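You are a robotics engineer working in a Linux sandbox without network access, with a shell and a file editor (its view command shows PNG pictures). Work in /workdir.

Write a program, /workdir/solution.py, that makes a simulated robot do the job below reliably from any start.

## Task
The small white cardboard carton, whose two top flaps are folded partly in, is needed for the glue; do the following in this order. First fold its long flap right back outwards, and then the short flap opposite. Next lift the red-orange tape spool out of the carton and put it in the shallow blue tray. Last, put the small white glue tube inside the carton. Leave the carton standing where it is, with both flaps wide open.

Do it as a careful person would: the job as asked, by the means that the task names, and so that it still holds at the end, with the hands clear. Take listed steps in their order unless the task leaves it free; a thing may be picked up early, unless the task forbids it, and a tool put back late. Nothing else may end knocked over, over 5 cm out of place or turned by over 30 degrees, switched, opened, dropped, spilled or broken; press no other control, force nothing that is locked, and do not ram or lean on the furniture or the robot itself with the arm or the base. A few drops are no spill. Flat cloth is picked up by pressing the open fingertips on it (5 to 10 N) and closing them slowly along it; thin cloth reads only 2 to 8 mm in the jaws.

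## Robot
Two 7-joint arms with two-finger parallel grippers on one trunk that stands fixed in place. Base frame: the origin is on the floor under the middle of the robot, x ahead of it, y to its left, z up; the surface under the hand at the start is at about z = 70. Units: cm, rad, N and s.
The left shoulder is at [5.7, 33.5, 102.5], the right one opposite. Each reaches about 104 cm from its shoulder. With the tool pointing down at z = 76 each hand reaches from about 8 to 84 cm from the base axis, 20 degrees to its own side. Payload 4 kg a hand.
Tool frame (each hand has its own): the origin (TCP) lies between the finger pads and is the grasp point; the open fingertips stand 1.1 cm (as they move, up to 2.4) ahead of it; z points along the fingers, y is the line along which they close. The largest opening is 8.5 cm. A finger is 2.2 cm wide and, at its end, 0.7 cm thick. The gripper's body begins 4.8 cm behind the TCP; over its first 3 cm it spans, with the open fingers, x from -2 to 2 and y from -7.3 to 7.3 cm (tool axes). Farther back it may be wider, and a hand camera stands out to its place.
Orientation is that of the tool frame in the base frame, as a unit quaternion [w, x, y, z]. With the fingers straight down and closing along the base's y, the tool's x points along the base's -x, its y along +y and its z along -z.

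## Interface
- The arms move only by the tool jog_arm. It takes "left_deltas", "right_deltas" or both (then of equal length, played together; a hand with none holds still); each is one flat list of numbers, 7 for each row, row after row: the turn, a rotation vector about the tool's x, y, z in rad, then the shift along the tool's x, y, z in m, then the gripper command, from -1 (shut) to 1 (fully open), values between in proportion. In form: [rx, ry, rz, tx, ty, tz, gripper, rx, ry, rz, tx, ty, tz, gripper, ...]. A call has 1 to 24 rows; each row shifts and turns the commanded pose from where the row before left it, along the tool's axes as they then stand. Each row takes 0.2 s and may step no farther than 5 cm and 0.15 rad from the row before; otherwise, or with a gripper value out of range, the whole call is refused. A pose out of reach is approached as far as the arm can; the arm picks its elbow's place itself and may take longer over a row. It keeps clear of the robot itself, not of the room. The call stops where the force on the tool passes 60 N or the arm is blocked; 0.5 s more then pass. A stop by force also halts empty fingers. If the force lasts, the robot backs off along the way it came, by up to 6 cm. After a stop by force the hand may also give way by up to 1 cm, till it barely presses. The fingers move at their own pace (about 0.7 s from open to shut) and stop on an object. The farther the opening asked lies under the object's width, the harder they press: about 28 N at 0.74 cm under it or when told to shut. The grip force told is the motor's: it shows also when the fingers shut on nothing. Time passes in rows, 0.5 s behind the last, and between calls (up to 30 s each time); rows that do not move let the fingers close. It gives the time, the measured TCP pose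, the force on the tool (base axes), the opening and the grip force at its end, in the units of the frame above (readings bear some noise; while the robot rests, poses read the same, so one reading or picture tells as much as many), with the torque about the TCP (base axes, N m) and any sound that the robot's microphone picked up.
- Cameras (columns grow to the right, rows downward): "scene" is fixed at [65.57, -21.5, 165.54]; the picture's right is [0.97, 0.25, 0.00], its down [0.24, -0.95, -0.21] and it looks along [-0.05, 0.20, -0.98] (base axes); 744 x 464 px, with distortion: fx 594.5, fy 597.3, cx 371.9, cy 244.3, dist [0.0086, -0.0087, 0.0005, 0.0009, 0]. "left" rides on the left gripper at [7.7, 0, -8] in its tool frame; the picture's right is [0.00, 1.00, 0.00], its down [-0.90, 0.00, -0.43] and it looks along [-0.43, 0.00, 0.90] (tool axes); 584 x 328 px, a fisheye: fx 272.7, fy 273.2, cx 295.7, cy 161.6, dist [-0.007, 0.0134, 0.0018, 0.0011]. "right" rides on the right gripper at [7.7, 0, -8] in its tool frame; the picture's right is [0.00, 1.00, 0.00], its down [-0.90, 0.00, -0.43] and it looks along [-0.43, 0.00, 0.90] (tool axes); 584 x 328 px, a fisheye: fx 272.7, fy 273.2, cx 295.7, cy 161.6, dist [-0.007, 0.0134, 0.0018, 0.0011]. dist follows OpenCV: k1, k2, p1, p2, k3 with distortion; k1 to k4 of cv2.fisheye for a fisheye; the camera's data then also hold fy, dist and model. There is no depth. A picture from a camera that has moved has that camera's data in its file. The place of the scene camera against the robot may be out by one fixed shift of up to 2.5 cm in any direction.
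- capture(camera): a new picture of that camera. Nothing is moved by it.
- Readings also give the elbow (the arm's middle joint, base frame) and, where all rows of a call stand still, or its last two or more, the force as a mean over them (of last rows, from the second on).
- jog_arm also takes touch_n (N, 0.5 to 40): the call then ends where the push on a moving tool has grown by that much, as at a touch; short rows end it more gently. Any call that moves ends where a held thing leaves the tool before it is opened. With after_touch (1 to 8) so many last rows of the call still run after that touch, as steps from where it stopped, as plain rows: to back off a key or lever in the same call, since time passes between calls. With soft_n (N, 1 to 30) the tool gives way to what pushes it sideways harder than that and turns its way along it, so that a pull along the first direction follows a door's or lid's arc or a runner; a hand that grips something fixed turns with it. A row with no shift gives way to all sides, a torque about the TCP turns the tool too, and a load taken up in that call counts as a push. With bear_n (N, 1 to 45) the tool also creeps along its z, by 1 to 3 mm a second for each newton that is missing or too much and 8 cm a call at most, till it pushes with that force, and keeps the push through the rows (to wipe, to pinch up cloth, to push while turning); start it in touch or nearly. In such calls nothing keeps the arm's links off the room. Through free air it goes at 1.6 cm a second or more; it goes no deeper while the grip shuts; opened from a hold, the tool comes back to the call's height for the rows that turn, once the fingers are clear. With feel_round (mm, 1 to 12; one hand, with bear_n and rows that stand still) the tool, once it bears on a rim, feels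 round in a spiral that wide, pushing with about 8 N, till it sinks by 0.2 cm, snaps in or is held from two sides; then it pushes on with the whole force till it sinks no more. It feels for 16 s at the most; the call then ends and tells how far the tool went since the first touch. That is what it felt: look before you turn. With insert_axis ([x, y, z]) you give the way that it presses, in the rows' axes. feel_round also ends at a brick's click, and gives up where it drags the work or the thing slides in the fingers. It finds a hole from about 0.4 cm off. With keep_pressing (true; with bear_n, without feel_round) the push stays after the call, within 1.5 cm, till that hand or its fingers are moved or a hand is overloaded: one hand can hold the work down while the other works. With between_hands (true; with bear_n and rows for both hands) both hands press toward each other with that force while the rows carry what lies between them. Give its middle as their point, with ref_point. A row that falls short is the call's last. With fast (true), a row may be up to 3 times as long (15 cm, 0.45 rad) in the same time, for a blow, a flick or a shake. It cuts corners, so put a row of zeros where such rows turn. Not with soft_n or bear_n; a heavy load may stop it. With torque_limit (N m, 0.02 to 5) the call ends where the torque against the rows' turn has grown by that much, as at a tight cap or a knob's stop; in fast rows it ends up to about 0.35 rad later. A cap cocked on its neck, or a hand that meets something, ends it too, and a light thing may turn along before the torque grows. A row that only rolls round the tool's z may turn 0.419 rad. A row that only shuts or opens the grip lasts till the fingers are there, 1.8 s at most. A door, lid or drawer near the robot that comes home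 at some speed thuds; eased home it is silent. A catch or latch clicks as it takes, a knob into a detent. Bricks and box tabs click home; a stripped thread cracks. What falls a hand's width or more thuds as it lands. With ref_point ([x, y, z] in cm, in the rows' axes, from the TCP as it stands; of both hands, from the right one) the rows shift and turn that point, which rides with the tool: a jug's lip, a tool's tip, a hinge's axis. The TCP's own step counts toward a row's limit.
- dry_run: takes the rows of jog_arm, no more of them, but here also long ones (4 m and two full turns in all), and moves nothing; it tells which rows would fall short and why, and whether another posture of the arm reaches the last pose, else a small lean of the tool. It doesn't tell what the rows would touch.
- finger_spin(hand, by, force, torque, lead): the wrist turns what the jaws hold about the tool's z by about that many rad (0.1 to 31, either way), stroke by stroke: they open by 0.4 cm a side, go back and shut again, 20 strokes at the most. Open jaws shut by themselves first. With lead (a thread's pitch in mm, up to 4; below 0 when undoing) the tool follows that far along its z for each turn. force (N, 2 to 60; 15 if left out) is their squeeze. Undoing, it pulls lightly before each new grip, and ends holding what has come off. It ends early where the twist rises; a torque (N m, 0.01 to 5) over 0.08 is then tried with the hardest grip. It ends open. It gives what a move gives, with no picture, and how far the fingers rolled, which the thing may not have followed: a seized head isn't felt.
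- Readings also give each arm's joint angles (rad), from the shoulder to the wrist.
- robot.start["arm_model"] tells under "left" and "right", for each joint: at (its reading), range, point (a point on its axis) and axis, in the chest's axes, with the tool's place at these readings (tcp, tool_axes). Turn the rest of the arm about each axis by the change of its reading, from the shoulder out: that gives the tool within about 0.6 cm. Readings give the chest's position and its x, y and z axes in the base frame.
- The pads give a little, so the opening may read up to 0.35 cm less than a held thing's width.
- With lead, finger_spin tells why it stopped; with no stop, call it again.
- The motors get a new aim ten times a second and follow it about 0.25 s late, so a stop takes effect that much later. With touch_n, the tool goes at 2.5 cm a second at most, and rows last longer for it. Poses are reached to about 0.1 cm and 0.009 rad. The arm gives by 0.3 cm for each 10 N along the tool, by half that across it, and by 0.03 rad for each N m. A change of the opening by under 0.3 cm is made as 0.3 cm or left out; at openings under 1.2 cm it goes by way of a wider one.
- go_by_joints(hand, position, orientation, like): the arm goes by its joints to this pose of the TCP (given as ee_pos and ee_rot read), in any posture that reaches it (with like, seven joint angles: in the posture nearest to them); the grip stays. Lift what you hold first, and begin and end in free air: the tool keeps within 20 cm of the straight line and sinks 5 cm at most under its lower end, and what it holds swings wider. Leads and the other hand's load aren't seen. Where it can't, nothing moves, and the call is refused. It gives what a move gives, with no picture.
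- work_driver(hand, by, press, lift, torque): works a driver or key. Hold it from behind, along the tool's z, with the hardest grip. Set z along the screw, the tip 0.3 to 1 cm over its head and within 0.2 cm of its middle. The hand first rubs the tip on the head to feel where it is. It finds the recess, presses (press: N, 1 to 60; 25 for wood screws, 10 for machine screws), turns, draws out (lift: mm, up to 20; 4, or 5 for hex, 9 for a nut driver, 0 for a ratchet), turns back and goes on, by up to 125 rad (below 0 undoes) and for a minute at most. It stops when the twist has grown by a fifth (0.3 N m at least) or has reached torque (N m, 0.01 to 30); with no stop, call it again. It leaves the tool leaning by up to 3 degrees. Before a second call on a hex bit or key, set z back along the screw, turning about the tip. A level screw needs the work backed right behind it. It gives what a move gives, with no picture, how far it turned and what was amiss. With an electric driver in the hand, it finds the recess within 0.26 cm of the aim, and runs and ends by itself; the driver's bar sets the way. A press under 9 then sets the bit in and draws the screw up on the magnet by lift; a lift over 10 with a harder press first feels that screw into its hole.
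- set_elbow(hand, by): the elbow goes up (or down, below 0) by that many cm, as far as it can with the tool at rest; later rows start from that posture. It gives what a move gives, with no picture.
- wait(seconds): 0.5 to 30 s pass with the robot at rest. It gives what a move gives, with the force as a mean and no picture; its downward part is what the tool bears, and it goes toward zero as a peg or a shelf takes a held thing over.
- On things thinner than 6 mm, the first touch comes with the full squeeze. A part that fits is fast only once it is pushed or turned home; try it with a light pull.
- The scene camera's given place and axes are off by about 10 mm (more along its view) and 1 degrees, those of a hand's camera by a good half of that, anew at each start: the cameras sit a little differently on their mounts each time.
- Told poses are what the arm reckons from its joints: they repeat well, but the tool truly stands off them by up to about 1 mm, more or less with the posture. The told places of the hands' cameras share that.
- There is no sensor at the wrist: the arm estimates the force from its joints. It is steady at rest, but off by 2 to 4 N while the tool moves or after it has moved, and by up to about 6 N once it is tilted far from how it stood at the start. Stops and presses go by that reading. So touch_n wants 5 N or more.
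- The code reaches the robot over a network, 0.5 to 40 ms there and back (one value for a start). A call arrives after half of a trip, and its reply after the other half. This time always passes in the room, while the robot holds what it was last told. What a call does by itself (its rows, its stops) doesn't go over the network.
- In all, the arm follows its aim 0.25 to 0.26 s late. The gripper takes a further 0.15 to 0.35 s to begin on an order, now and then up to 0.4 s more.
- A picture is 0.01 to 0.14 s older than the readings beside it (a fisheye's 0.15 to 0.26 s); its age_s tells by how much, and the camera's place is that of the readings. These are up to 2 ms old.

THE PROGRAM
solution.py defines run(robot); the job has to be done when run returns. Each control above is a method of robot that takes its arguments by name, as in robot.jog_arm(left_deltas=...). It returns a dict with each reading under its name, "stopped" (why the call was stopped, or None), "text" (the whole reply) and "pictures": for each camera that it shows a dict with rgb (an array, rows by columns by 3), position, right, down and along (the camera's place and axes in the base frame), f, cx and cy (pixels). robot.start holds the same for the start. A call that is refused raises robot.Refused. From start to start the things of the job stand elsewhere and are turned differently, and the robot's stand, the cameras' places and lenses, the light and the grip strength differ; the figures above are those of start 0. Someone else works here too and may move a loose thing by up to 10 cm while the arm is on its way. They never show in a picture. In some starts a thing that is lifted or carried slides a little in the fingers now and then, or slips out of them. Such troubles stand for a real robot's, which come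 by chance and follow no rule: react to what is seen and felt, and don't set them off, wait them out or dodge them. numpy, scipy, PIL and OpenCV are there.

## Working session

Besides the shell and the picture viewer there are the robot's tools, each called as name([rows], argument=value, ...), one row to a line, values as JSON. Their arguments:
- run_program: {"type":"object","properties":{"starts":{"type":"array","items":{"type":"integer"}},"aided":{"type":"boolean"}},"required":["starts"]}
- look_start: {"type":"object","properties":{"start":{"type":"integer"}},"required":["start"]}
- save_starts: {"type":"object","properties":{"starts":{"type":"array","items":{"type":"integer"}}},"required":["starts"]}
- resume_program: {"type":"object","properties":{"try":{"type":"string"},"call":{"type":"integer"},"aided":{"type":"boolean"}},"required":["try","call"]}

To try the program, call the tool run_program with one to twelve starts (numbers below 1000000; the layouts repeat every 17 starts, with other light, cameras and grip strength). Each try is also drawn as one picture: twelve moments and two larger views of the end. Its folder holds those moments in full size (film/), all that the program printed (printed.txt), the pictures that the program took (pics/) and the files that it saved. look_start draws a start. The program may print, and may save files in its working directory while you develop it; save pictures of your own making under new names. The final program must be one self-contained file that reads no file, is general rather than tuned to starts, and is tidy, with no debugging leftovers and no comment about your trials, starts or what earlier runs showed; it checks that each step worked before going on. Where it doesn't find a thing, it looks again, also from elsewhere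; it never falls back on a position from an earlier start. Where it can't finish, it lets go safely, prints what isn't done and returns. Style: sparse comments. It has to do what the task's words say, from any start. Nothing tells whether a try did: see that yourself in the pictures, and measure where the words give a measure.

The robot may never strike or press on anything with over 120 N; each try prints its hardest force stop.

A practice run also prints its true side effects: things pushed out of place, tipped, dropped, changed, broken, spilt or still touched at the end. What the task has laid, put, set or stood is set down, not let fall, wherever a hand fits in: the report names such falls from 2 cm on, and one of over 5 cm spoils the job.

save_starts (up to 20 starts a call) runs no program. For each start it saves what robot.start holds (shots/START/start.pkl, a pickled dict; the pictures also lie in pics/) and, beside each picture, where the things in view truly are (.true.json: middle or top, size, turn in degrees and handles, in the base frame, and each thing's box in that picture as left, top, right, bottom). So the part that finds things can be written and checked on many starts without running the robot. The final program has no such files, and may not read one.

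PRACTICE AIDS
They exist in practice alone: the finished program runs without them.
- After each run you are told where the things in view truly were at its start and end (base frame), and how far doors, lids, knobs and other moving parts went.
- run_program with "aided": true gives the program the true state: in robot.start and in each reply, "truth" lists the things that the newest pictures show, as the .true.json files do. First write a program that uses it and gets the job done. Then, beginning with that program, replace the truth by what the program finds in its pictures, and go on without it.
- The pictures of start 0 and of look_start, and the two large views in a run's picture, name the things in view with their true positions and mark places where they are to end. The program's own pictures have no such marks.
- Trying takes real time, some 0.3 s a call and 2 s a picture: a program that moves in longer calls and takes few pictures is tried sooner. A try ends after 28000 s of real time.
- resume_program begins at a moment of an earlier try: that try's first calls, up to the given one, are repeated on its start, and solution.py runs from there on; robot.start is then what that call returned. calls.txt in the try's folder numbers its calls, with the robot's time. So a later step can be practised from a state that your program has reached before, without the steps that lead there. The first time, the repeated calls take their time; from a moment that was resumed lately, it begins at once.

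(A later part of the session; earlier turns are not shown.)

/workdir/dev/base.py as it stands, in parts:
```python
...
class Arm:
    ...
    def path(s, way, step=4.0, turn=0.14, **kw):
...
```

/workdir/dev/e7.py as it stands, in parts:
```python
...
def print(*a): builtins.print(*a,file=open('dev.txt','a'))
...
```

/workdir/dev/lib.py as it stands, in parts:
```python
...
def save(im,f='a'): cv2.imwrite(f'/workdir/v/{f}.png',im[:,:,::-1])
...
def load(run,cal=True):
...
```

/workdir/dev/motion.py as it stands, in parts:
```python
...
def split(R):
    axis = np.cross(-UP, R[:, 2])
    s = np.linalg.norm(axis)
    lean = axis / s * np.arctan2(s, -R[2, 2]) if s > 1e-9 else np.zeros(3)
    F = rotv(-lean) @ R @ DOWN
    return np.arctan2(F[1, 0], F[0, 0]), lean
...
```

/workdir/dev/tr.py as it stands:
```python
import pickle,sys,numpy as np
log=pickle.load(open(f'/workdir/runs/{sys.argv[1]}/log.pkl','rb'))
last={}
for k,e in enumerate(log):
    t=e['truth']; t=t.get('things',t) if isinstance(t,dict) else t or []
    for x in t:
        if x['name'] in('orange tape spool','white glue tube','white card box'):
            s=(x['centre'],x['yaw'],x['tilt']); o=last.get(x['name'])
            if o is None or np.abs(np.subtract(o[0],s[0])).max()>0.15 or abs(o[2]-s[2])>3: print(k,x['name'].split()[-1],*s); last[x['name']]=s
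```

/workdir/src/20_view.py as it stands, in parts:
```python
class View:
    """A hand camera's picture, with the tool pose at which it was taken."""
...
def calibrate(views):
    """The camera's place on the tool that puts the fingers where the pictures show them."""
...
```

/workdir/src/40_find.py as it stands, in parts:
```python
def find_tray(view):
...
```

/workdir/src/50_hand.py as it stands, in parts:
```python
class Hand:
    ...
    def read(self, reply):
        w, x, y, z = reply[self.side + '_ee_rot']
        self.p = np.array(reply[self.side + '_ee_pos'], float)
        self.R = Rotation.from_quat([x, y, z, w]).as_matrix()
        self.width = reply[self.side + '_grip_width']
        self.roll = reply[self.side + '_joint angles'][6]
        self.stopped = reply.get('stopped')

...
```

run_program(starts=[164,165,166,167,168,169,170,171,172,173,174,175])

```text
start 164: the program ran to its end; ended at 128 s after 87 calls; force stops 0; side effects: none; picture: runs/035_start164/film.png
truly, at the start (base frame, cm): white box lid middle [68.0, 0.7, 76.8], turned to 125.0 degrees (shut 175.0, open 0.0); white box flap middle [68.0, -1.4, 75.9], turned to -125.0 degrees (shut -170.0, open 0.0); orange tape spool middle [68.0, 0.0, 71.4], turned -90.0 degrees; board tray top [61.9, -19.1, 70.2], turned -63.0 degrees; white glue tube middle [67.2, 23.7, 70.5], turned -59.0 degrees; white card box middle [68.0, 0.0, 72.1], turned 0.0 degrees; blue board tray middle [61.9, -19.1, 71.2], turned -63.0 degrees; empty red can middle [76.6, 45.4, 76.8], turned -132.0 degrees
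truly, at the end (base frame, cm): white box lid middle [68.0, 5.5, 74.3], turned to 2.2 degrees (shut 175.0, open 0.0); white box flap middle [68.0, -4.6, 74.2], turned to -1.1 degrees (shut -170.0, open 0.0); orange tape spool middle [62.5, -19.0, 71.5], turned -90.0 degrees; board tray top [61.9, -19.1, 70.2], turned -63.0 degrees; white glue tube middle [67.8, -0.1, 70.6], turned 0.0 degrees; white card box middle [68.0, -0.1, 72.1], turned 0.0 degrees; grey scrap tray middle [51.3, -65.2, 71.2], turned -90.0 degrees; steel alcohol dish middle [63.2, -60.2, 71.6], turned -90.0 degrees; blue board tray middle [61.9, -19.1, 71.2], turned -63.0 degrees; sponge middle [63.0, -70.8, 71.6]
truly, parts that move: white box lid turns from 175 (shut) to 0 (open) degrees: 125 at the start, 2.2 to 125 on the way, 2.2 at the end; white box flap turns from -170 (shut) to 0 (open) degrees: -125 at the start, -125 to -1.1 on the way, -1.1 at the end; pliers handle turns from 0 (shut) to 38 (open) degrees: 0 at the start, 0 to 0 on the way, 0 at the end; foil tape tail turns from 0 (shut) to 100 (open) degrees: -0.2 at the start, -0.2 to -0.2 on the way, -0.2 at the end; foil tape tail turns from 0 (shut) to 100 (open) degrees: -0.2 at the start, -0.2 to -0.2 on the way, -0.2 at the end; foil tape tail turns from 0 (shut) to 100 (open) degrees: 0.2 at the start, 0.2 to 0.2 on the way, 0.2 at the end; curved tweezers arm turns from 0 (shut) to 4 (open) degrees: -0 at the start, -0 to -0 on the way, -0 at the end
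The job is done.

start 165: the program ran to its end; ended at 131 s after 84 calls; force stops 0; side effects: none; picture: runs/035_start165/film.png
truly, at the start (base frame, cm): white box lid middle [73.0, -4.3, 76.8], turned to 125.0 degrees (shut 175.0, open 0.0); white box flap middle [73.0, -6.4, 75.9], turned to -125.0 degrees (shut -170.0, open 0.0); orange tape spool middle [73.0, -5.0, 71.4], turned -90.0 degrees; board tray top [61.7, -48.3, 70.2], turned -71.0 degrees; white glue tube middle [67.3, 7.0, 70.5], turned 15.0 degrees; white card box middle [73.0, -5.0, 72.1], turned 0.0 degrees; blue board tray middle [61.7, -48.3, 71.2], turned -71.0 degrees
truly, at the end (base frame, cm): white box lid middle [73.0, 0.6, 74.3], turned to 2.1 degrees (shut 175.0, open 0.0); white box flap middle [73.1, -9.5, 74.2], turned to -2.3 degrees (shut -170.0, open 0.0); orange tape spool middle [62.0, -48.6, 71.5], turned -90.0 degrees; board tray top [61.7, -48.3, 70.2], turned -70.0 degrees; white glue tube middle [73.0, -4.9, 70.6], turned 0.0 degrees; white card box middle [73.0, -5.0, 72.1], turned 0.0 degrees; blue board tray middle [61.7, -48.3, 71.2], turned -70.0 degrees; grey scrap tray middle [56.3, -70.2, 71.2], turned -90.0 degrees; steel alcohol dish middle [68.2, -65.2, 71.6], turned -90.0 degrees
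truly, parts that move: white box lid turns from 175 (shut) to 0 (open) degrees: 125 at the start, 2.1 to 125 on the way, 2.1 at the end; white box flap turns from -170 (shut) to 0 (open) degrees: -125 at the start, -125 to -2.3 on the way, -2.3 at the end; foil tape tail turns from 0 (shut) to 100 (open) degrees: -0.2 at the start, -0.2 to -0.2 on the way, -0.2 at the end; foil tape tail turns from 0 (shut) to 100 (open) degrees: -0.2 at the start, -0.2 to -0.2 on the way, -0.2 at the end; foil tape tail turns from 0 (shut) to 100 (open) degrees: 0.2 at the start, 0.2 to 0.2 on the way, 0.2 at the end; far board catch slides from 0 (shut) to 1 (open) mm: -0 at the start, -0 to -0 on the way, -0 at the end; curved tweezers arm turns from 0 (shut) to 4 (open) degrees: -0 at the start, -0 to -0 on the way, -0 at the end
The job is done.

start 166: the program ran to its end; ended at 132 s after 84 calls; force stops 0; side effects: none; picture: runs/035_start166/film.png
truly, at the start (base frame, cm): white box lid middle [78.0, 5.7, 76.8], turned to 125.0 degrees (shut 175.0, open 0.0); white box flap middle [78.0, 3.6, 75.9], turned to -125.0 degrees (shut -170.0, open 0.0); board tray top [77.5, -15.7, 70.2], turned 97.0 degrees; white glue tube middle [69.5, 22.2, 70.5], turned -62.0 degrees; white card box middle [78.0, 5.0, 72.1], turned 0.0 degrees; blue board tray middle [77.5, -15.7, 71.2], turned 97.0 degrees
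truly, at the end (base frame, cm): white box lid middle [78.1, 10.7, 74.3], turned to 2.0 degrees (shut 175.0, open 0.0); white box flap middle [78.1, 0.6, 74.3], turned to -3.6 degrees (shut -170.0, open 0.0); orange tape spool middle [77.4, -15.5, 71.5], turned -34.0 degrees; board tray top [77.5, -15.7, 70.2], turned 97.0 degrees; white glue tube middle [78.0, 5.1, 70.6], turned 0.0 degrees; white card box middle [78.1, 5.1, 72.1], turned 0.0 degrees; grey scrap tray middle [61.3, -60.2, 71.2], turned -90.0 degrees; steel alcohol dish middle [73.2, -55.2, 71.6], turned -90.0 degrees
truly, parts that move: white box lid turns from 175 (shut) to 0 (open) degrees: 125 at the start, 2 to 125 on the way, 2 at the end; white box flap turns from -170 (shut) to 0 (open) degrees: -125 at the start, -125 to -3.6 on the way, -3.6 at the end; pliers handle turns from 0 (shut) to 38 (open) degrees: 0 at the start, 0 to 0 on the way, 0 at the end
The job is done.

start 167: the program ran to its end; ended at 142 s after 99 calls; force stops 0; side effects: none; picture: runs/035_start167/film.png
truly, at the start (base frame, cm): white box lid middle [73.0, -4.3, 76.8], turned to 125.0 degrees (shut 175.0, open 0.0); white box flap middle [73.0, -6.4, 75.9], turned to -125.0 degrees (shut -170.0, open 0.0); orange tape spool middle [73.0, -5.0, 71.4], turned -90.0 degrees; board tray top [59.9, -42.7, 70.2], turned -48.0 degrees; white glue tube middle [57.9, 20.5, 70.5], turned -38.0 degrees; white card box middle [73.0, -5.0, 72.1], turned 0.0 degrees; blue board tray middle [59.9, -42.7, 71.2], turned -48.0 degrees; empty red can middle [81.6, 40.4, 76.8], turned -132.0 degrees
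truly, at the end (base frame, cm): white box lid middle [72.9, 0.6, 74.3], turned to 3.1 degrees (shut 175.0, open 0.0); white box flap middle [73.0, -9.5, 74.2], turned to -2.0 degrees (shut -170.0, open 0.0); orange tape spool middle [59.2, -36.4, 71.5], turned -90.0 degrees; board tray top [60.2, -42.5, 70.2], turned -49.0 degrees; white glue tube middle [72.8, -5.1, 70.6], turned 2.0 degrees; white card box middle [72.9, -5.0, 72.1], turned 0.0 degrees; blue board tray middle [60.2, -42.5, 71.2], turned -49.0 degrees; grey scrap tray middle [56.3, -70.2, 71.2], turned -90.0 degrees; steel alcohol dish middle [68.2, -65.2, 71.6], turned -90.0 degrees
truly, parts that move: white box lid turns from 175 (shut) to 0 (open) degrees: 125 at the start, 3.1 to 125 on the way, 3.1 at the end; white box flap turns from -170 (shut) to 0 (open) degrees: -125 at the start, -125 to -2 on the way, -2 at the end; near board catch slides from 0 (shut) to 1 (open) mm: -0 at the start, -0 to -0 on the way, -0 at the end
The job is done.

start 168: the program ran to its end; ended at 132 s after 84 calls; force stops 0; side effects: none; picture: runs/035_start168/film.png
truly, at the start (base frame, cm): white box lid middle [73.0, -4.3, 76.8], turned to 125.0 degrees (shut 175.0, open 0.0); white box flap middle [73.0, -6.4, 75.9], turned to -125.0 degrees (shut -170.0, open 0.0); orange tape spool middle [73.0, -5.0, 71.4], turned -90.0 degrees; board tray top [59.7, -35.9, 70.2], turned -176.0 degrees; white glue tube middle [58.8, 15.5, 70.5], turned 176.0 degrees; white card box middle [73.0, -5.0, 72.1], turned 0.0 degrees; blue board tray middle [59.7, -35.9, 71.2], turned -176.0 degrees; empty red can middle [81.6, 40.4, 76.8], turned -132.0 degrees; narrow charger lead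 tip middle [84.3, -49.3, 70.3], turned 179.0 degrees
truly, at the end (base frame, cm): white box lid middle [73.0, 0.6, 74.3], turned to 2.5 degrees (shut 175.0, open 0.0); white box flap middle [73.0, -9.5, 74.3], turned to -3.4 degrees (shut -170.0, open 0.0); orange tape spool middle [59.5, -35.2, 71.5], turned -90.0 degrees; board tray top [59.7, -35.9, 70.2], turned -176.0 degrees; white glue tube middle [73.3, -4.9, 70.6], turned 179.0 degrees; white card box middle [73.0, -5.0, 72.1], turned 0.0 degrees; blue board tray middle [59.7, -35.9, 71.2], turned -176.0 degrees; grey scrap tray middle [56.3, -70.2, 71.2], turned -90.0 degrees; steel alcohol dish middle [68.2, -65.2, 71.6], turned -90.0 degrees
truly, parts that move: white box lid turns from 175 (shut) to 0 (open) degrees: 125 at the start, 2.5 to 125 on the way, 2.5 at the end; white box flap turns from -170 (shut) to 0 (open) degrees: -125 at the start, -125 to -3.4 on the way, -3.4 at the end; pliers handle turns from 0 (shut) to 38 (open) degrees: 0 at the start, 0 to 0 on the way, 0 at the end
The job is done.

start 169: the program ran to its end; ended at 220 s after 127 calls; force stops 0; side effects: none; picture: runs/035_start169/film.png
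truly, at the start (base frame, cm): white box lid middle [68.0, -4.3, 76.8], turned to 125.0 degrees (shut 175.0, open 0.0); white box flap middle [68.0, -6.4, 75.9], turned to -125.0 degrees (shut -170.0, open 0.0); orange tape spool middle [68.0, -5.0, 71.4], turned -90.0 degrees; board tray top [52.7, -38.1, 70.2], turned -142.0 degrees; white glue tube middle [54.8, 36.7, 70.5], turned 91.0 degrees; white card box middle [68.0, -5.0, 72.1], turned 0.0 degrees; blue board tray middle [52.7, -38.1, 71.2], turned -142.0 degrees; empty red can middle [76.6, 40.4, 76.8], turned -132.0 degrees; narrow charger lead tip middle [79.3, -49.3, 70.3], turned 179.0 degrees
truly, at the end (base frame, cm): white box lid middle [68.0, 0.6, 74.3], turned to 2.9 degrees (shut 175.0, open 0.0); white box flap middle [68.1, -9.5, 74.2], turned to -1.8 degrees (shut -170.0, open 0.0); orange tape spool middle [52.5, -38.0, 71.5], turned -90.0 degrees; board tray top [52.7, -38.1, 70.2], turned -142.0 degrees; white glue tube middle [68.0, -5.1, 70.6], turned -178.0 degrees; white card box middle [68.0, -5.0, 72.1], turned 0.0 degrees; blue board tray middle [52.7, -38.1, 71.2], turned -142.0 degrees; grey scrap tray middle [51.3, -70.2, 71.2], turned -90.0 degrees; empty red can middle [76.6, 40.4, 76.8], turned -132.0 degrees; steel alcohol dish middle [63.2, -65.2, 71.6], turned -90.0 degrees
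truly, parts that move: white box lid turns from 175 (shut) to 0 (open) degrees: 125 at the start, 2.9 to 125 on the way, 2.9 at the end; white box flap turns from -170 (shut) to 0 (open) degrees: -125 at the start, -125 to -1.8 on the way, -1.8 at the end; pliers handle turns from 0 (shut) to 38 (open) degrees: 0 at the start, 0 to 0 on the way, 0 at the end; foil tape tail turns from 0 (shut) to 100 (open) degrees: -0.2 at the start, -0.2 to -0.2 on the way, -0.2 at the end; foil tape tail turns from 0 (shut) to 100 (open) degrees: -0.2 at the start, -0.2 to -0.2 on the way, -0.2 at the end; foil tape tail turns from 0 (shut) to 100 (open) degrees: 0.2 at the start, 0.2 to 0.2 on the way, 0.2 at the end; curved tweezers arm turns from 0 (shut) to 4 (open) degrees: -0 at the start, -0 to -0 on the way, -0 at the end; straight tweezers arm turns from 0 (shut) to 4 (open) degrees: -0 at the start, -0 to -0 on the way, -0 at the end
The job is done.

start 170: the program ran to its end; ended at 134 s after 86 calls; force stops 0; side effects: none; picture: runs/035_start170/film.png
truly, at the start (base frame, cm): white box lid middle [73.0, -4.3, 76.8], turned to 125.0 degrees (shut 175.0, open 0.0); white box flap middle [73.0, -6.4, 75.9], turned to -125.0 degrees (shut -170.0, open 0.0); orange tape spool middle [73.0, -5.0, 71.4], turned -90.0 degrees; board tray top [71.9, -19.3, 70.2], turned 15.0 degrees; white glue tube middle [66.3, 31.3, 70.5], turned -103.0 degrees; white card box middle [73.0, -5.0, 72.1], turned 0.0 degrees; blue board tray middle [71.9, -19.3, 71.2], turned 15.0 degrees; empty red can middle [81.6, 40.4, 76.8], turned -132.0 degrees
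truly, at the end (base frame, cm): white box lid middle [72.9, 0.5, 74.3], turned to 3.8 degrees (shut 175.0, open 0.0); white box flap middle [73.0, -9.6, 74.2], turned to -2.7 degrees (shut -170.0, open 0.0); orange tape spool middle [72.0, -19.7, 71.5], turned -90.0 degrees; board tray top [71.9, -19.3, 70.2], turned 15.0 degrees; white glue tube middle [73.2, -5.2, 70.6], turned -178.0 degrees; white card box middle [73.0, -5.1, 72.1], turned 0.0 degrees; grey scrap tray middle [56.3, -70.2, 71.2], turned -90.0 degrees; steel alcohol dish middle [68.2, -65.2, 71.6], turned -90.0 degrees
truly, parts that move: white box lid turns from 175 (shut) to 0 (open) degrees: 125 at the start, 3.8 to 125 on the way, 3.8 at the end; white box flap turns from -170 (shut) to 0 (open) degrees: -125 at the start, -125 to -2.7 on the way, -2.7 at the end; pliers handle turns from 0 (shut) to 38 (open) degrees: 0 at the start, 0 to 0 on the way, 0 at the end; foil tape tail turns from 0 (shut) to 100 (open) degrees: -0.2 at the start, -0.2 to -0.2 on the way, -0.2 at the end; foil tape tail turns from 0 (shut) to 100 (open) degrees: -0.2 at the start, -0.2 to -0.2 on the way, -0.2 at the end; foil tape tail turns from 0 (shut) to 100 (open) degrees: 0.2 at the start, 0.2 to 0.2 on the way, 0.2 at the end; curved tweezers arm turns from 0 (shut) to 4 (open) degrees: -0 at the start, -0 to -0 on the way, -0 at the end
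The job is done.

start 171: the program ran to its end; ended at 127 s after 83 calls; force stops 0; side effects: none; picture: runs/035_start171/film.png
truly, at the start (base frame, cm): white box lid middle [78.0, 5.7, 76.8], turned to 125.0 degrees (shut 175.0, open 0.0); white box flap middle [78.0, 3.6, 75.9], turned to -125.0 degrees (shut -170.0, open 0.0); orange tape spool middle [78.0, 5.0, 71.4], turned -90.0 degrees; board tray top [62.6, -37.2, 70.2], turned -67.0 degrees; white glue tube middle [68.4, 20.6, 70.5], turned 166.0 degrees; white card box middle [78.0, 5.0, 72.1], turned 0.0 degrees; blue board tray middle [62.6, -37.2, 71.2], turned -67.0 degrees; empty red can middle [86.6, 50.4, 76.8], turned -132.0 degrees
truly, at the end (base frame, cm): white box lid middle [78.1, 10.7, 74.3], turned to 3.2 degrees (shut 175.0, open 0.0); white box flap middle [78.1, 0.5, 74.2], turned to -2.0 degrees (shut -170.0, open 0.0); orange tape spool middle [61.2, -34.3, 71.5], turned -51.0 degrees; board tray top [62.6, -37.2, 70.2], turned -67.0 degrees; white glue tube middle [78.3, 5.0, 70.6], turned -179.0 degrees; white card box middle [78.1, 5.0, 72.1], turned 0.0 degrees; blue board tray middle [62.6, -37.2, 71.2], turned -67.0 degrees; grey scrap tray middle [61.3, -60.2, 71.2], turned -90.0 degrees; steel alcohol dish middle [73.2, -55.2, 71.6], turned -90.0 degrees
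truly, parts that move: white box lid turns from 175 (shut) to 0 (open) degrees: 125 at the start, 3.2 to 125 on the way, 3.2 at the end; white box flap turns from -170 (shut) to 0 (open) degrees: -125 at the start, -125 to -2 on the way, -2 at the end; near board catch slides from 0 (shut) to 1 (open) mm: -0 at the start, -0 to -0 on the way, -0 at the end; pliers handle turns from 0 (shut) to 38 (open) degrees: 0 at the start, 0 to 0 on the way, 0 at the end
The job is done.

start 172: the program ran to its end; ended at 130 s after 85 calls; force stops 0; side effects: none; picture: runs/035_start172/film.png
truly, at the start (base frame, cm): white box lid middle [73.0, -4.3, 76.8], turned to 125.0 degrees (shut 175.0, open 0.0); white box flap middle [73.0, -6.4, 75.9], turned to -125.0 degrees (shut -170.0, open 0.0); orange tape spool middle [73.0, -5.0, 71.4], turned -90.0 degrees; board tray top [73.2, -33.8, 70.2], turned 113.0 degrees; white glue tube middle [57.3, 21.2, 70.5], turned -19.0 degrees; white card box middle [73.0, -5.0, 72.1], turned 0.0 degrees; blue board tray middle [73.2, -33.8, 71.2], turned 113.0 degrees
truly, at the end (base frame, cm): white box lid middle [72.9, 0.4, 74.3], turned to 2.5 degrees (shut 175.0, open 0.0); white box flap middle [73.1, -9.8, 74.3], turned to -3.2 degrees (shut -170.0, open 0.0); orange tape spool middle [73.1, -34.1, 71.5], turned -90.0 degrees; board tray top [73.2, -33.8, 70.2], turned 113.0 degrees; white glue tube middle [73.1, -5.4, 70.6], turned 3.0 degrees; white card box middle [73.0, -5.3, 72.1], turned 1.0 degrees; grey scrap tray middle [56.3, -70.2, 71.2], turned -90.0 degrees; blue board tray middle [73.2, -33.8, 71.2], turned 113.0 degrees; steel alcohol dish middle [68.2, -65.2, 71.6],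 turned -90.0 degrees
truly, parts that move: white box lid turns from 175 (shut) to 0 (open) degrees: 125 at the start, 2.5 to 125 on the way, 2.5 at the end; white box flap turns from -170 (shut) to 0 (open) degrees: -125 at the start, -125 to -3.2 on the way, -3.2 at the end; pliers handle turns from 0 (shut) to 38 (open) degrees: 0 at the start, 0 to 0 on the way, 0 at the end
The job is done.

start 173: the program ran to its end; ended at 140 s after 88 calls; force stops 0; side effects: none; picture: runs/035_start173/film.png
truly, at the start (base frame, cm): white box lid middle [73.0, 0.7, 76.8], turned to 125.0 degrees (shut 175.0, open 0.0); white box flap middle [73.0, -1.4, 75.9], turned to -125.0 degrees (shut -170.0, open 0.0); orange tape spool middle [73.0, 0.0, 71.4], turned -90.0 degrees; board tray top [70.4, -19.2, 70.2], turned -171.0 degrees; white glue tube middle [73.1, 27.2, 70.5], turned 59.0 degrees; white card box middle [73.0, 0.0, 72.1], turned 0.0 degrees; blue board tray middle [70.4, -19.2, 71.2], turned -171.0 degrees
truly, at the end (base frame, cm): white box lid middle [73.0, 5.6, 74.3], turned to 2.3 degrees (shut 175.0, open 0.0); white box flap middle [73.0, -4.6, 74.1], turned to 0.0 degrees (shut -170.0, open 0.0); orange tape spool middle [70.5, -19.1, 71.5], turned -169.0 degrees; board tray top [70.4, -19.2, 70.2], turned -171.0 degrees; white glue tube middle [73.0, -0.1, 70.6], turned 0.0 degrees; white card box middle [73.0, -0.1, 72.1], turned 0.0 degrees; grey scrap tray middle [56.3, -65.2, 71.2], turned -90.0 degrees; steel alcohol dish middle [68.2, -60.2, 71.6], turned -90.0 degrees
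truly, parts that move: white box lid turns from 175 (shut) to 0 (open) degrees: 125 at the start, 2.3 to 125 on the way, 2.3 at the end; white box flap turns from -170 (shut) to 0 (open) degrees: -125 at the start, -125 to 0 on the way, 0 at the end; near board catch slides from 0 (shut) to 1 (open) mm: -0 at the start, -0 to -0 on the way, -0 at the end; pliers handle turns from 0 (shut) to 38 (open) degrees: 0 at the start, 0 to 0 on the way, 0 at the end; foil tape tail turns from 0 (shut) to 100 (open) degrees: -0.2 at the start, -0.2 to -0.2 on the way, -0.2 at the end; curved tweezers arm turns from 0 (shut) to 4 (open) degrees: -0 at the start, -0 to -0 on the way, -0 at the end
The job is done.

start 174: the program ran to its end; ended at 156 s after 100 calls; force stops 0; side effects: none; picture: runs/035_start174/film.png
truly, at the start (base frame, cm): white box lid middle [73.0, 0.7, 76.8], turned to 125.0 degrees (shut 175.0, open 0.0); white box flap middle [73.0, -1.4, 75.9], turned to -125.0 degrees (shut -170.0, open 0.0); orange tape spool middle [73.0, 0.0, 71.4], turned -90.0 degrees; board tray top [58.5, -13.9, 70.2], turned 175.0 degrees; white glue tube middle [57.9, 40.6, 70.5], turned 124.0 degrees; white card box middle [73.0, 0.0, 72.1], turned 0.0 degrees; blue board tray middle [58.5, -13.9, 71.2], turned 175.0 degrees
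truly, at the end (base frame, cm): white box lid middle [73.0, 5.6, 74.2], turned to 1.2 degrees (shut 175.0, open 0.0); white box flap middle [73.0, -4.5, 74.2], turned to -1.2 degrees (shut -170.0, open 0.0); orange tape spool middle [58.2, -14.1, 71.5], turned -163.0 degrees; board tray top [58.5, -13.9, 70.2], turned 175.0 degrees; white glue tube middle [73.2, -0.1, 70.6], turned -180.0 degrees; white card box middle [73.0, 0.0, 72.1], turned 0.0 degrees; grey scrap tray middle [56.3, -65.2, 71.2], turned -90.0 degrees; steel alcohol dish middle [68.2, -60.2, 71.6], turned -90.0 degrees; blue board tray middle [58.5, -13.9, 71.2], turned 175.0 degrees
truly, parts that move: white box lid turns from 175 (shut) to 0 (open) degrees: 125 at the start, 1.2 to 125 on the way, 1.2 at the end; white box flap turns from -170 (shut) to 0 (open) degrees: -125 at the start, -125 to -1.2 on the way, -1.2 at the end; pliers handle turns from 0 (shut) to 38 (open) degrees: 0 at the start, 0 to 0 on the way, 0 at the end
The job is done.

start 175: the program ran to its end; ended at 142 s after 86 calls; force stops 0; side effects: none; picture: runs/035_start175/film.png
truly, at the start (base frame, cm): white box lid middle [73.0, 5.7, 76.8], turned to 125.0 degrees (shut 175.0, open 0.0); white box flap middle [73.0, 3.6, 75.9], turned to -125.0 degrees (shut -170.0, open 0.0); orange tape spool middle [73.0, 5.0, 71.4], turned -90.0 degrees; board tray top [74.2, -18.8, 70.2], turned 60.0 degrees; white glue tube middle [60.6, 45.8, 70.5], turned -52.0 degrees; white card box middle [73.0, 5.0, 72.1], turned 0.0 degrees; blue board tray middle [74.2, -18.8, 71.2], turned 60.0 degrees; empty red can middle [81.6, 50.4, 76.8], turned -132.0 degrees
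truly, at the end (base frame, cm): white box lid middle [73.0, 10.6, 74.3], turned to 2.5 degrees (shut 175.0, open 0.0); white box flap middle [73.0, 0.4, 74.2], turned to -1.6 degrees (shut -170.0, open 0.0); orange tape spool middle [74.5, -18.9, 71.5], turned -169.0 degrees; board tray top [74.2, -18.8, 70.2], turned 60.0 degrees; white glue tube middle [72.9, 5.0, 70.6], turned 0.0 degrees; white card box middle [73.0, 4.9, 72.1], turned 0.0 degrees; grey scrap tray middle [56.3, -60.2, 71.2], turned -90.0 degrees; steel alcohol dish middle [68.2, -55.2, 71.6], turned -90.0 degrees; sponge middle [68.0, -65.8, 71.6]; blue phone cover middle [57.5, -74.5, 71.1], turned 0.0 degrees
truly, parts that move: white box lid turns from 175 (shut) to 0 (open) degrees: 125 at the start, 2.5 to 125 on the way, 2.5 at the end; white box flap turns from -170 (shut) to 0 (open) degrees: -125 at the start, -125 to -1.6 on the way, -1.6 at the end; pliers handle turns from 0 (shut) to 38 (open) degrees: 0 at the start, 0 to 0 on the way, 0 at the end
The job is done.
```

View /workdir/runs/035_start167/film.png

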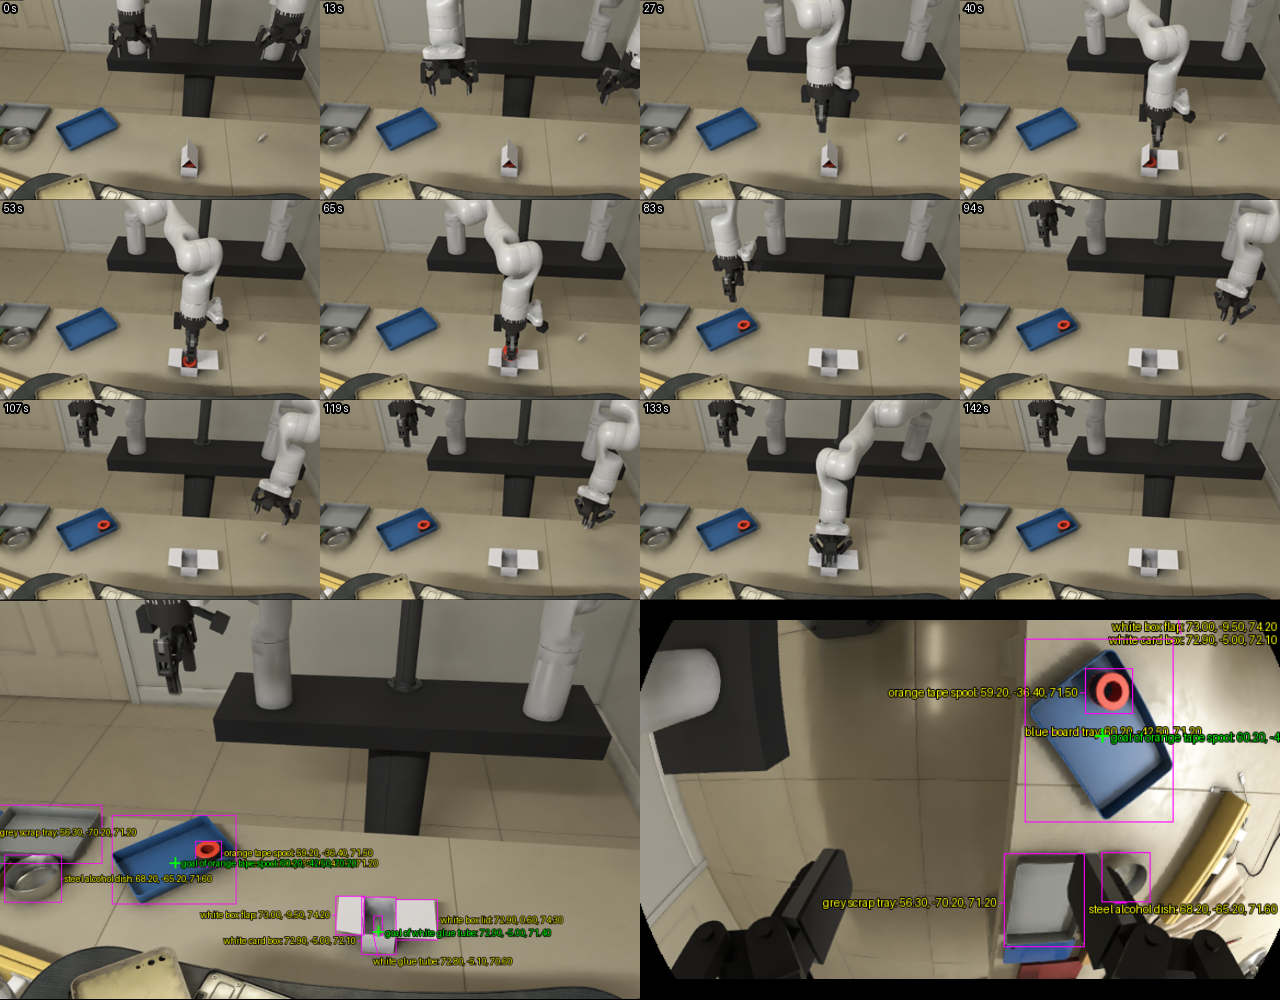

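View /workdir/runs/035_start169/film.png

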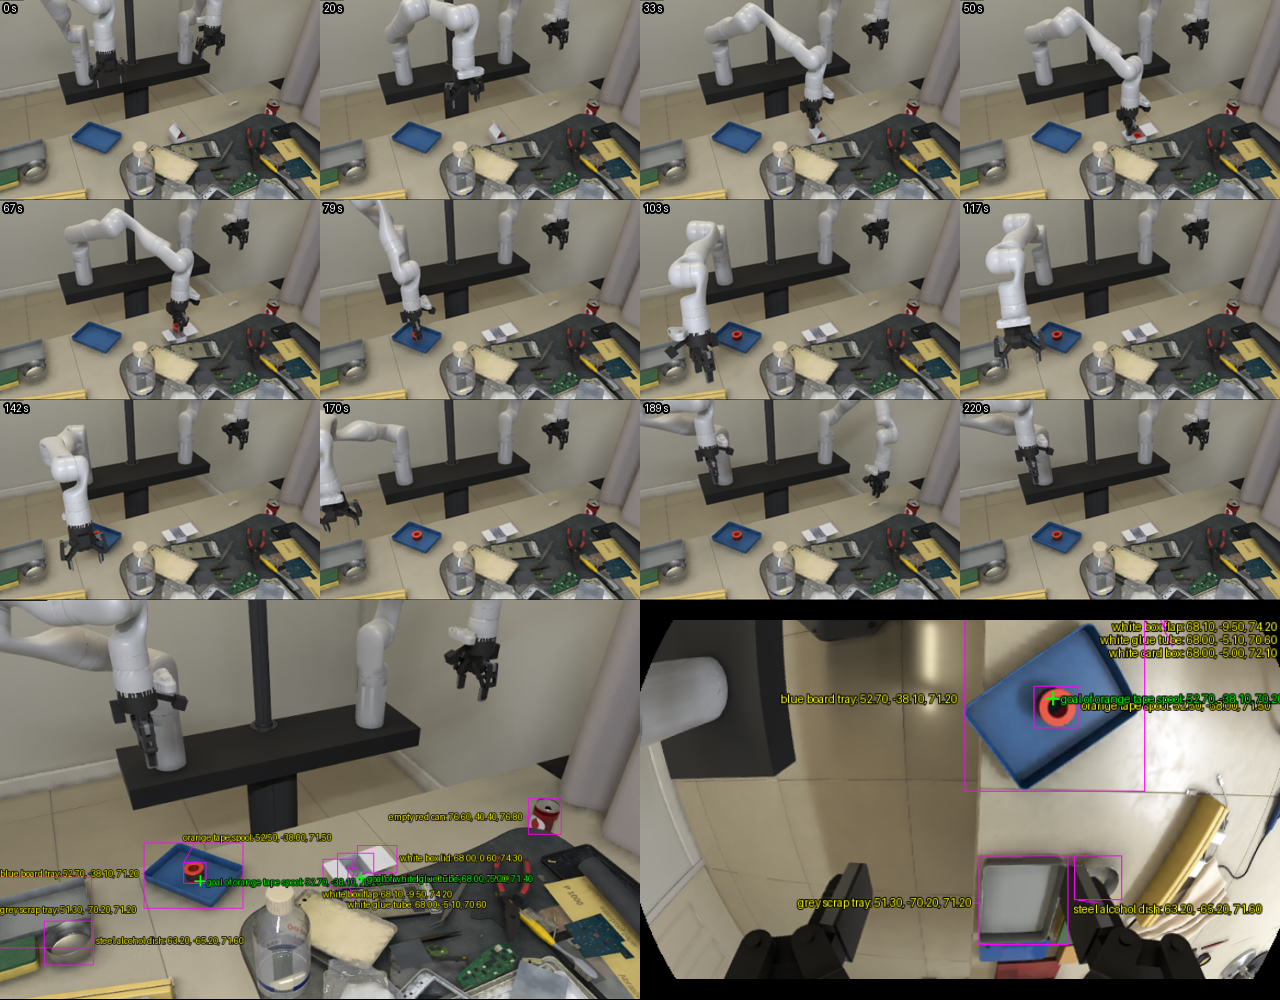

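```bash
cd /workdir && ls runs/035_start167 && cat runs/035_start167/calls.txt | cut -c1-200
```

```text
calls.txt
film
film.png
pics
printed.txt
solution.py
1 5.4 s jog_arm
2 6.2 s jog_arm
3 7.2 s wait
4 7.2 s capture
5 12.8 s jog_arm
6 13.5 s jog_arm
7 14.5 s wait
8 14.5 s capture
9 19.6 s jog_arm
10 21.1 s jog_arm
11 22.1 s wait
12 22.1 s capture
13 26.6 s jog_arm
14 27.5 s jog_arm
15 28.5 s wait
16 28.5 s capture
17 30.7 s jog_arm
18 34.8 s jog_arm
19 36.1 s jog_arm
20 37.2 s jog_arm
21 38.2 s wait
22 38.2 s capture
23 40.0 s jog_arm
24 41.0 s wait
25 41.0 s capture
26 43.5 s jog_arm
27 47.6 s jog_arm
28 48.7 s jog_arm
29 49.6 s jog_arm
30 50.6 s wait
31 50.6 s capture
32 52.0 s jog_arm
33 53.0 s wait
34 53.0 s capture
35 55.2 s jog_arm
36 56.4 s jog_arm
37 57.1 s jog_arm
38 57.8 s jog_arm
39 59.9 s jog_arm
40 61.0 s jog_arm
41 62.9 s jog_arm
42 64.0 s jog_arm
43 65.2 s jog_arm
44 66.5 s jog_arm
45 69.7 s jog_arm
46 70.7 s wait
47 70.7 s capture
48 71.8 s jog_arm
49 73.9 s jog_arm
50 75.0 s jog_arm
51 76.4 s jog_arm
52 77.6 s jog_arm
53 78.6 s wait
54 78.6 s capture
55 82.7 s jog_arm
56 84.5 s jog_arm
57 86.7 s jog_arm
58 87.7 s wait
59 87.7 s capture
60 90.1 s jog_arm
61 91.1 s wait
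62 91.1 s capture
63 94.2 s jog_arm
64 95.5 s jog_arm
65 98.4 s jog_arm
66 99.1 s jog_arm
67 100.2 s jog_arm
68 101.3 s jog_arm
69 102.0 s jog_arm
70 102.9 s jog_arm
71 103.8 s jog_arm
72 104.8 s wait
73 104.8 s capture
74 107.4 s jog_arm
75 108.4 s wait
76 108.4 s capture
77 111.8 s jog_arm
78 113.1 s jog_arm
79 116.0 s jog_arm
80 116.7 s jog_arm
81 118.0 s jog_arm
82 119.1 s jog_arm
83 121.9 s jog_arm
84 123.2 s jog_arm
85 124.2 s wait
86 124.2 s capture
87 125.1 s jog_arm
88 125.8 s jog_arm
89 126.5 s jog_arm
90 130.6 s jog_arm
91 131.7 s jog_arm
92 132.6 s jog_arm
93 133.9 s jog_arm
94 135.1 s jog_arm
95 136.3 s jog_arm
96 137.3 s wait
97 137.3 s capture
98 138.1 s jog_arm
99 142.3 s jog_arm
```

```bash
cd /workdir && ls runs/035_start167/pics runs/035_start169/pics | head -90; cat dev/at.py; cat dev/lib.py | head -60; cat dev/wrap.py; cat dev/br.sh
```

```text
runs/035_start167/pics:
000_left.json
000_left.png
000_right.json
000_right.png
000_scene.json
000_scene.png
005_left.json
005_left.png
010_right.json
010_right.png
015_right.json
015_right.png
020_right.json
020_right.png
027_right.json
027_right.png
031_right.json
031_right.png
038_right.json
038_right.png
042_right.json
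042_right.png
058_right.json
058_right.png
066_right.json
066_right.png
073_left.json
073_left.png
076_left.json
076_left.png
089_left.json
089_left.png
093_left.json
093_left.png
105_left.json
105_left.png
118_left.json
118_left.png

runs/035_start169/pics:
000_left.json
000_left.png
000_right.json
000_right.png
000_scene.json
000_scene.png
005_left.json
005_left.png
010_right.json
010_right.png
015_right.json
015_right.png
020_right.json
020_right.png
028_right.json
028_right.png
032_right.json
032_right.png
039_right.json
039_right.png
043_right.json
043_right.png
057_right.json
057_right.png
060_right.json
060_right.png
068_right.json
068_right.png
076_right.json
076_right.png
083_right.json
083_right.png
089_right.json
089_right.png
094_right.json
094_right.png
101_right.json
101_right.png
108_right.json
108_right.png
111_right.json
111_right.png
115_right.json
115_right.png
121_right.json
121_right.png
126_left.json
126_left.png
129_left.json
exec(open('/workdir/dev/lib.py').read())
import sys
# at.py run x y k...
C=load(sys.argv[1]); p=np.array([float(sys.argv[2]),float(sys.argv[3]),70.5]); tiles=[]
for k in sys.argv[4:]:
    v=C[int(k)]; u=v.project(p); im=np.pad(big(v,2),((300,300),(300,300),(0,0)))
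    x,y=(2*u+300).astype(int); c=im[y-170:y+170,x-170:x+170].copy(); cv2.putText(c,k,(5,18),0,.6,(255,255,0),2); tiles.append(c)
while len(tiles)%3: tiles.append(0*tiles[0])
save(np.vstack([np.hstack(tiles[i:i+3]) for i in range(0,len(tiles),3)]))
import glob,pickle,json,os
_src=''.join(open(f).read() for f in sorted(glob.glob('/workdir/src/*.py')))
exec(compile(_src,'sol','exec'))
np.set_printoptions(precision=3,suppress=True,linewidth=200)
def qm(q): return Rotation.from_quat([*q[1:],q[0]]).as_matrix()
def startview(s,h):
    st=pickle.load(open(f'/workdir/shots/{s}/start.pkl','rb'))
    v=View(st['pictures'][h],np.array(st[h+'_ee_pos']),qm(st[h+'_ee_rot']),st[h+'_grip_width']); v.rgb=st['pictures'][h]['rgb']
    return v
def big(v,S=3,g=0.7): return np.ascontiguousarray(cv2.resize((255*(v.rgb/255.)**g).astype(np.uint8),None,fx=S,fy=S,interpolation=cv2.INTER_CUBIC))
def dots(im,uv,col,S=3,r=1):
    for p in np.reshape(uv,(-1,2)):
        if np.all(np.abs(p)<5000): cv2.circle(im,tuple(int(x) for x in np.round((p+.5)*S-.5)),r,col,-1)
def save(im,f='a'): cv2.imwrite(f'/workdir/v/{f}.png',im[:,:,::-1])
def tru(e,name):
    t=e['truth']
    if isinstance(t,dict): t=t.get('things',t)
    for x in t or []:
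        if x['name']==name: return x
def load(run,cal=True):
    log=pickle.load(open(f'/workdir/runs/{run}/log.pkl','rb')); out=[]
    cf=f'/workdir/runs/{run}/mounts.pkl'
    cache=pickle.load(open(cf,'rb')) if os.path.exists(cf) and cal!='redo' else None
    fv={'left':[],'right':[]}; mount={}; told={}; ms=[]
    for k,e in enumerate(log):
        s=e['side']; r=e['reply']
        v=View(e['pic'],np.array(r[s+'_ee_pos']),qm(r[s+'_ee_rot']),min(8.5,r[s+'_grip_width']))
        v.rgb=e['pic']['rgb']; v.e=e; v.tag=e['tag']; v.side=s; v.run=run; v.k=k; v.told=v.mount
        if cache: v.mount=cache[k]
        elif cal:
            told.setdefault(s,v.mount)
            if v.opening>8.35 and len(fv[s])<5:
                fv[s].append(v); mount[s]=calibrate(fv[s])
            v.mount=mount[s]
        ms.append(v.mount); out.append(v)
    if cal and not cache: pickle.dump(ms,open(cf,'wb'))
    return out
RUNS=sorted(p.split('/')[-2] for p in glob.glob('/workdir/runs/*/log.pkl'))

def tcarton(v):
    b,l,f=(tru(v.e,n) for n in('white card box','white box lid','white box flap'))
    if b is None: return None
    return Thing(at_height(b['centre'],0),turn(rad(b['yaw'])*UP),rad([l['now'] if l else 2.,-f['now'] if f else (125. if v.tag in('survey','shut','shut_end','half') else 2.)]),b['centre'][2]-72.1)
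def overlay(v,items,S=2):
    im=big(v,S)
    for thing,outline in items:
        if thing is None: continue
        for k,(image,uv,n,seen) in enumerate(seen_edges(v,thing,outline)):
            dots(im,uv[seen>0],[(255,0,0),(0,255,0)][k],S); dots(im,(uv+2*n)[seen>0],(0,0,255),S,0)
    return im


import builtins, pickle, inspect, traceback, time as _time
LOG = []
def dev(*a): builtins.print(*a, file=open('dev.txt', 'a'))
def _where():
    return '/'.join([f.function for f in inspect.stack(0)[2:] if f.function in vars(Job) or f.function in ('look_closely', 'poke')][::-1][-3:])
class Spy:
    def __init__(s, robot): s.r = robot; s.start = robot.start; s.Refused = robot.Refused; s.last = robot.start; s.n = 0
    def __getattr__(s, k):
        f = getattr(s.r, k)
        def g(**kw):
            r = f(**kw); s.n += 1
            if k == 'capture':
                side = kw['camera']
                LOG.append(dict(side=side, pic=r['pictures'][side], reply={a: b for a, b in s.last.items() if a not in ('pictures', 'truth')}, truth=r.get('truth'), tag=_where()))
                dev('LOOK', len(LOG) - 1, 'call', s.n, s.last['clock'], side, _where(), np.array(s.last[side + '_ee_pos']))
            else:
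                s.last = r
                if r.get('stopped'): dev('   STOP call', s.n, _where(), r['stopped'][:90], np.array(r['left_ee_pos']), np.array(r['right_ee_pos']))
            return r
        return g
def _show(t):
    if isinstance(t, list): return ' | '.join(_show(x) for x in sorted(t, key=lambda x: -x.match)[:2])
    if not isinstance(t, Thing): return str(t)
    return '%s yaw %.0f tilt %.0f m %.2f' % (t.p, np.degrees(t.yaw), np.degrees(np.arccos(min(1, abs(t.R[2, 2])))), t.match) + (' flaps %s' % np.degrees(t.flaps).round() if t.flaps.any() else '')
def _trace(name):
    f = globals()[name]
    def g(*a, **k):
        r = f(*a, **k); dev('    ', name, _show(r)); return r
    globals()[name] = g
for _n in ('find_carton', 'find_tray', 'find_spool', 'find_tubes', 'tube_inside'): _trace(_n)
_grip = Hand.grip
def _g(h, o):
    _grip(h, o); dev('     grip', o, '->', h.width, h.p, 'lean %.0f' % np.degrees(np.arcsin(min(1, lean_sine(h.R)))))
Hand.grip = _g
_run = run
def run(robot):
    np.set_printoptions(precision=2, suppress=True)
    robot = Spy(robot)
    try: _run(robot)
    except Exception: dev(traceback.format_exc()); raise
    finally:
        dev('END', robot.last['clock'], 'calls', robot.n, 'looks', len(LOG))
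        pickle.dump(LOG, open('log.pkl', 'wb'))
#!/bin/sh
# brief trace from the first drop
python3 /workdir/dev/tr.py $1 | tail -n +2 | tr '\n' ';' | tr -d '[],'; echo
sed -n "/${2:-DROP}/,\$p" /workdir/runs/$1/dev.txt | grep -v find_tray | sed 's/stopped in row.*(\(.\)[a-z]* hand): the force on.*\(\[.*\]\) \(\[.*\]\)/TOUCH \2 \3/; s/ call [0-9]* [0-9.]* / /; s/search\/look_closely/s/; s/move_spool\///; s/stow_tube\///; s/find_//; s/^ *//; s/  */ /g' | cut -c1-110 | head -${3:-30}
```

```bash
cd /workdir && cat runs/035_start167/pics/058_right.json; python3 - <<'E'
from PIL import Image
d='/workdir/runs/035_start167/pics/'
fs=['010_right','058_right','066_right','076_left']
ims=[Image.open(d+f+'.png').convert('RGB') for f in fs]
W,H=ims[0].size
m=Image.new('RGB',(2*W,2*H))
for i,im in enumerate(ims): m.paste(im,((i%2)*W,(i//2)*H))
m.save('/workdir/v/a.png')
E
```

```text
{"position": [58.79, -28.64, 86.88], "right": [1.0, -0.0031, 0.0009], "down": [-0.0031, -0.9016, 0.4326], "along": [-0.0006, -0.4326, -0.9016], "f": 272.7, "cx": 295.7, "cy": 161.6, "fy": 273.2, "dist": [-0.007, 0.0134, 0.0018, 0.0011], "model": "fisheye", "age_s": 0.203}
```

View /workdir/v/a.png

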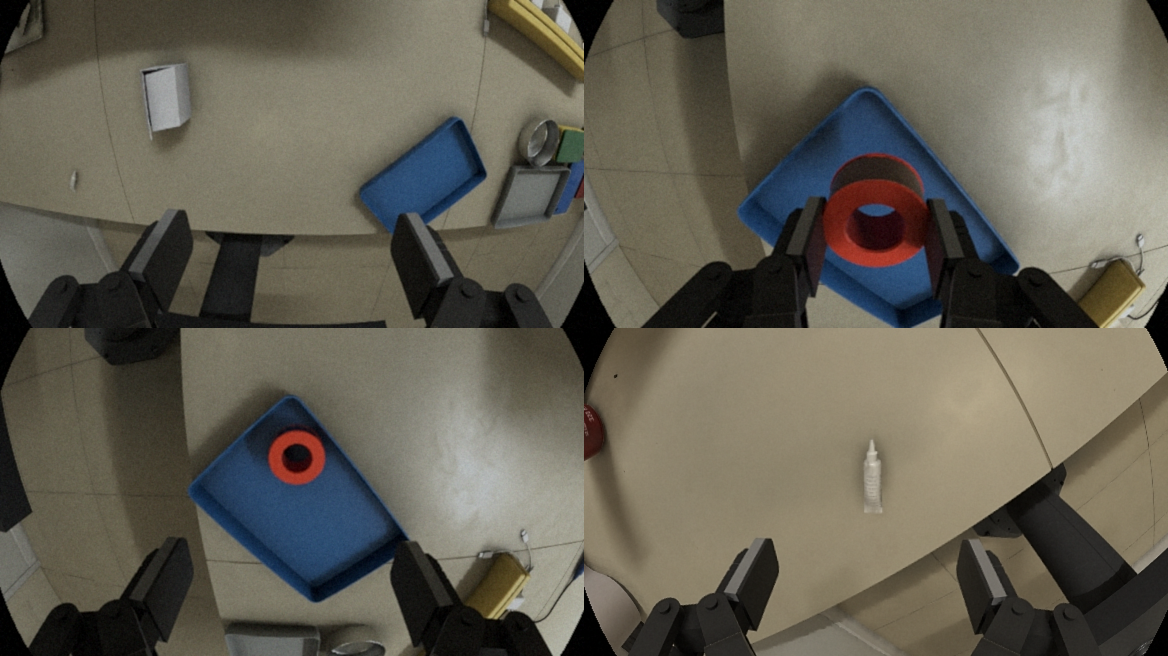

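```bash
cd /workdir && cat > dev/rp.py <<'E'
exec(open('/workdir/dev/lib.py').read())
from PIL import Image
def pics(run, openings={}):
    out=[]; fv={'left':[],'right':[]}; mount={}
    for f in sorted(glob.glob(f'/workdir/runs/{run}/pics/*.json')):
        n=os.path.basename(f)[:-5]
        if n.startswith('000') or 'scene' in n: continue
        s=n.split('_')[1]
        pic=json.load(open(f)); pic['rgb']=np.array(Image.open(f[:-5]+'.png').convert('RGB'))
        A=np.array([pic[k] for k in('right','down','along')]).T
        t=np.arctan2(.4326,.9016)
        M=np.array([[0,1,0],[-np.cos(t),0,-np.sin(t)],[-np.sin(t),0,np.cos(t)]]).T
        R=Rotation.from_matrix(A@M.T).as_matrix(); tcp=np.array(pic['position'])-R@np.array([7.7,0,-8])
        pic['position']=np.array(pic['position'])
        v=View(pic,tcp,R,openings.get(n,8.5)); v.rgb=pic['rgb']; v.n=n; v.side=s
        if n not in openings and len(fv[s])<2:
            fv[s].append(v); mount[s]=calibrate(fv[s])
        v.mount=mount[s]; out.append(v)
    return {v.n:v for v in out}
E
python3 - <<'E'
exec(open('/workdir/dev/rp.py').read())
P=pics('035_start167',{'058_right':4.2,'020_right':0,'031_right':0,'105_left':1.2})
for n in ('005_left','010_right','015_right','058_right','066_right'):
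    v=P[n]; t=find_tray(v)
    print(n,v.tcp,v.mount-v.told,None if t is None else (t.p,np.degrees(t.yaw),t.match))
E
```

```text
005_left [71.996 22.151 97.925] [ 0.196  0.595 -0.437 -0.002  0.003 -0.001] (array([ 59.5, -36.5,  70. ]), np.float64(45.00000000000001), np.float64(0.9670619235836627))
010_right [ 71.89  -22.036  97.952] [-0.647  0.159  0.635  0.011  0.005 -0.012] (array([ 60. , -42.5,  70. ]), np.float64(127.50000000000001), np.float64(0.8728246318607764))
015_right [72.358 -5.377 87.979] [-0.649  0.144  0.632  0.01   0.006 -0.012] (array([ 60.5, -42. ,  70. ]), np.float64(135.0), np.float64(0.927536231884058))
058_right [ 58.773 -36.34   78.88 ] [-0.649  0.144  0.632  0.01   0.006 -0.012] None
066_right [ 58.957 -36.509  85.999] [-0.649  0.144  0.632  0.01   0.006 -0.012] (array([ 60. , -42.5,  70. ]), np.float64(127.50000000000001), np.float64(0.9919678714859438))
```

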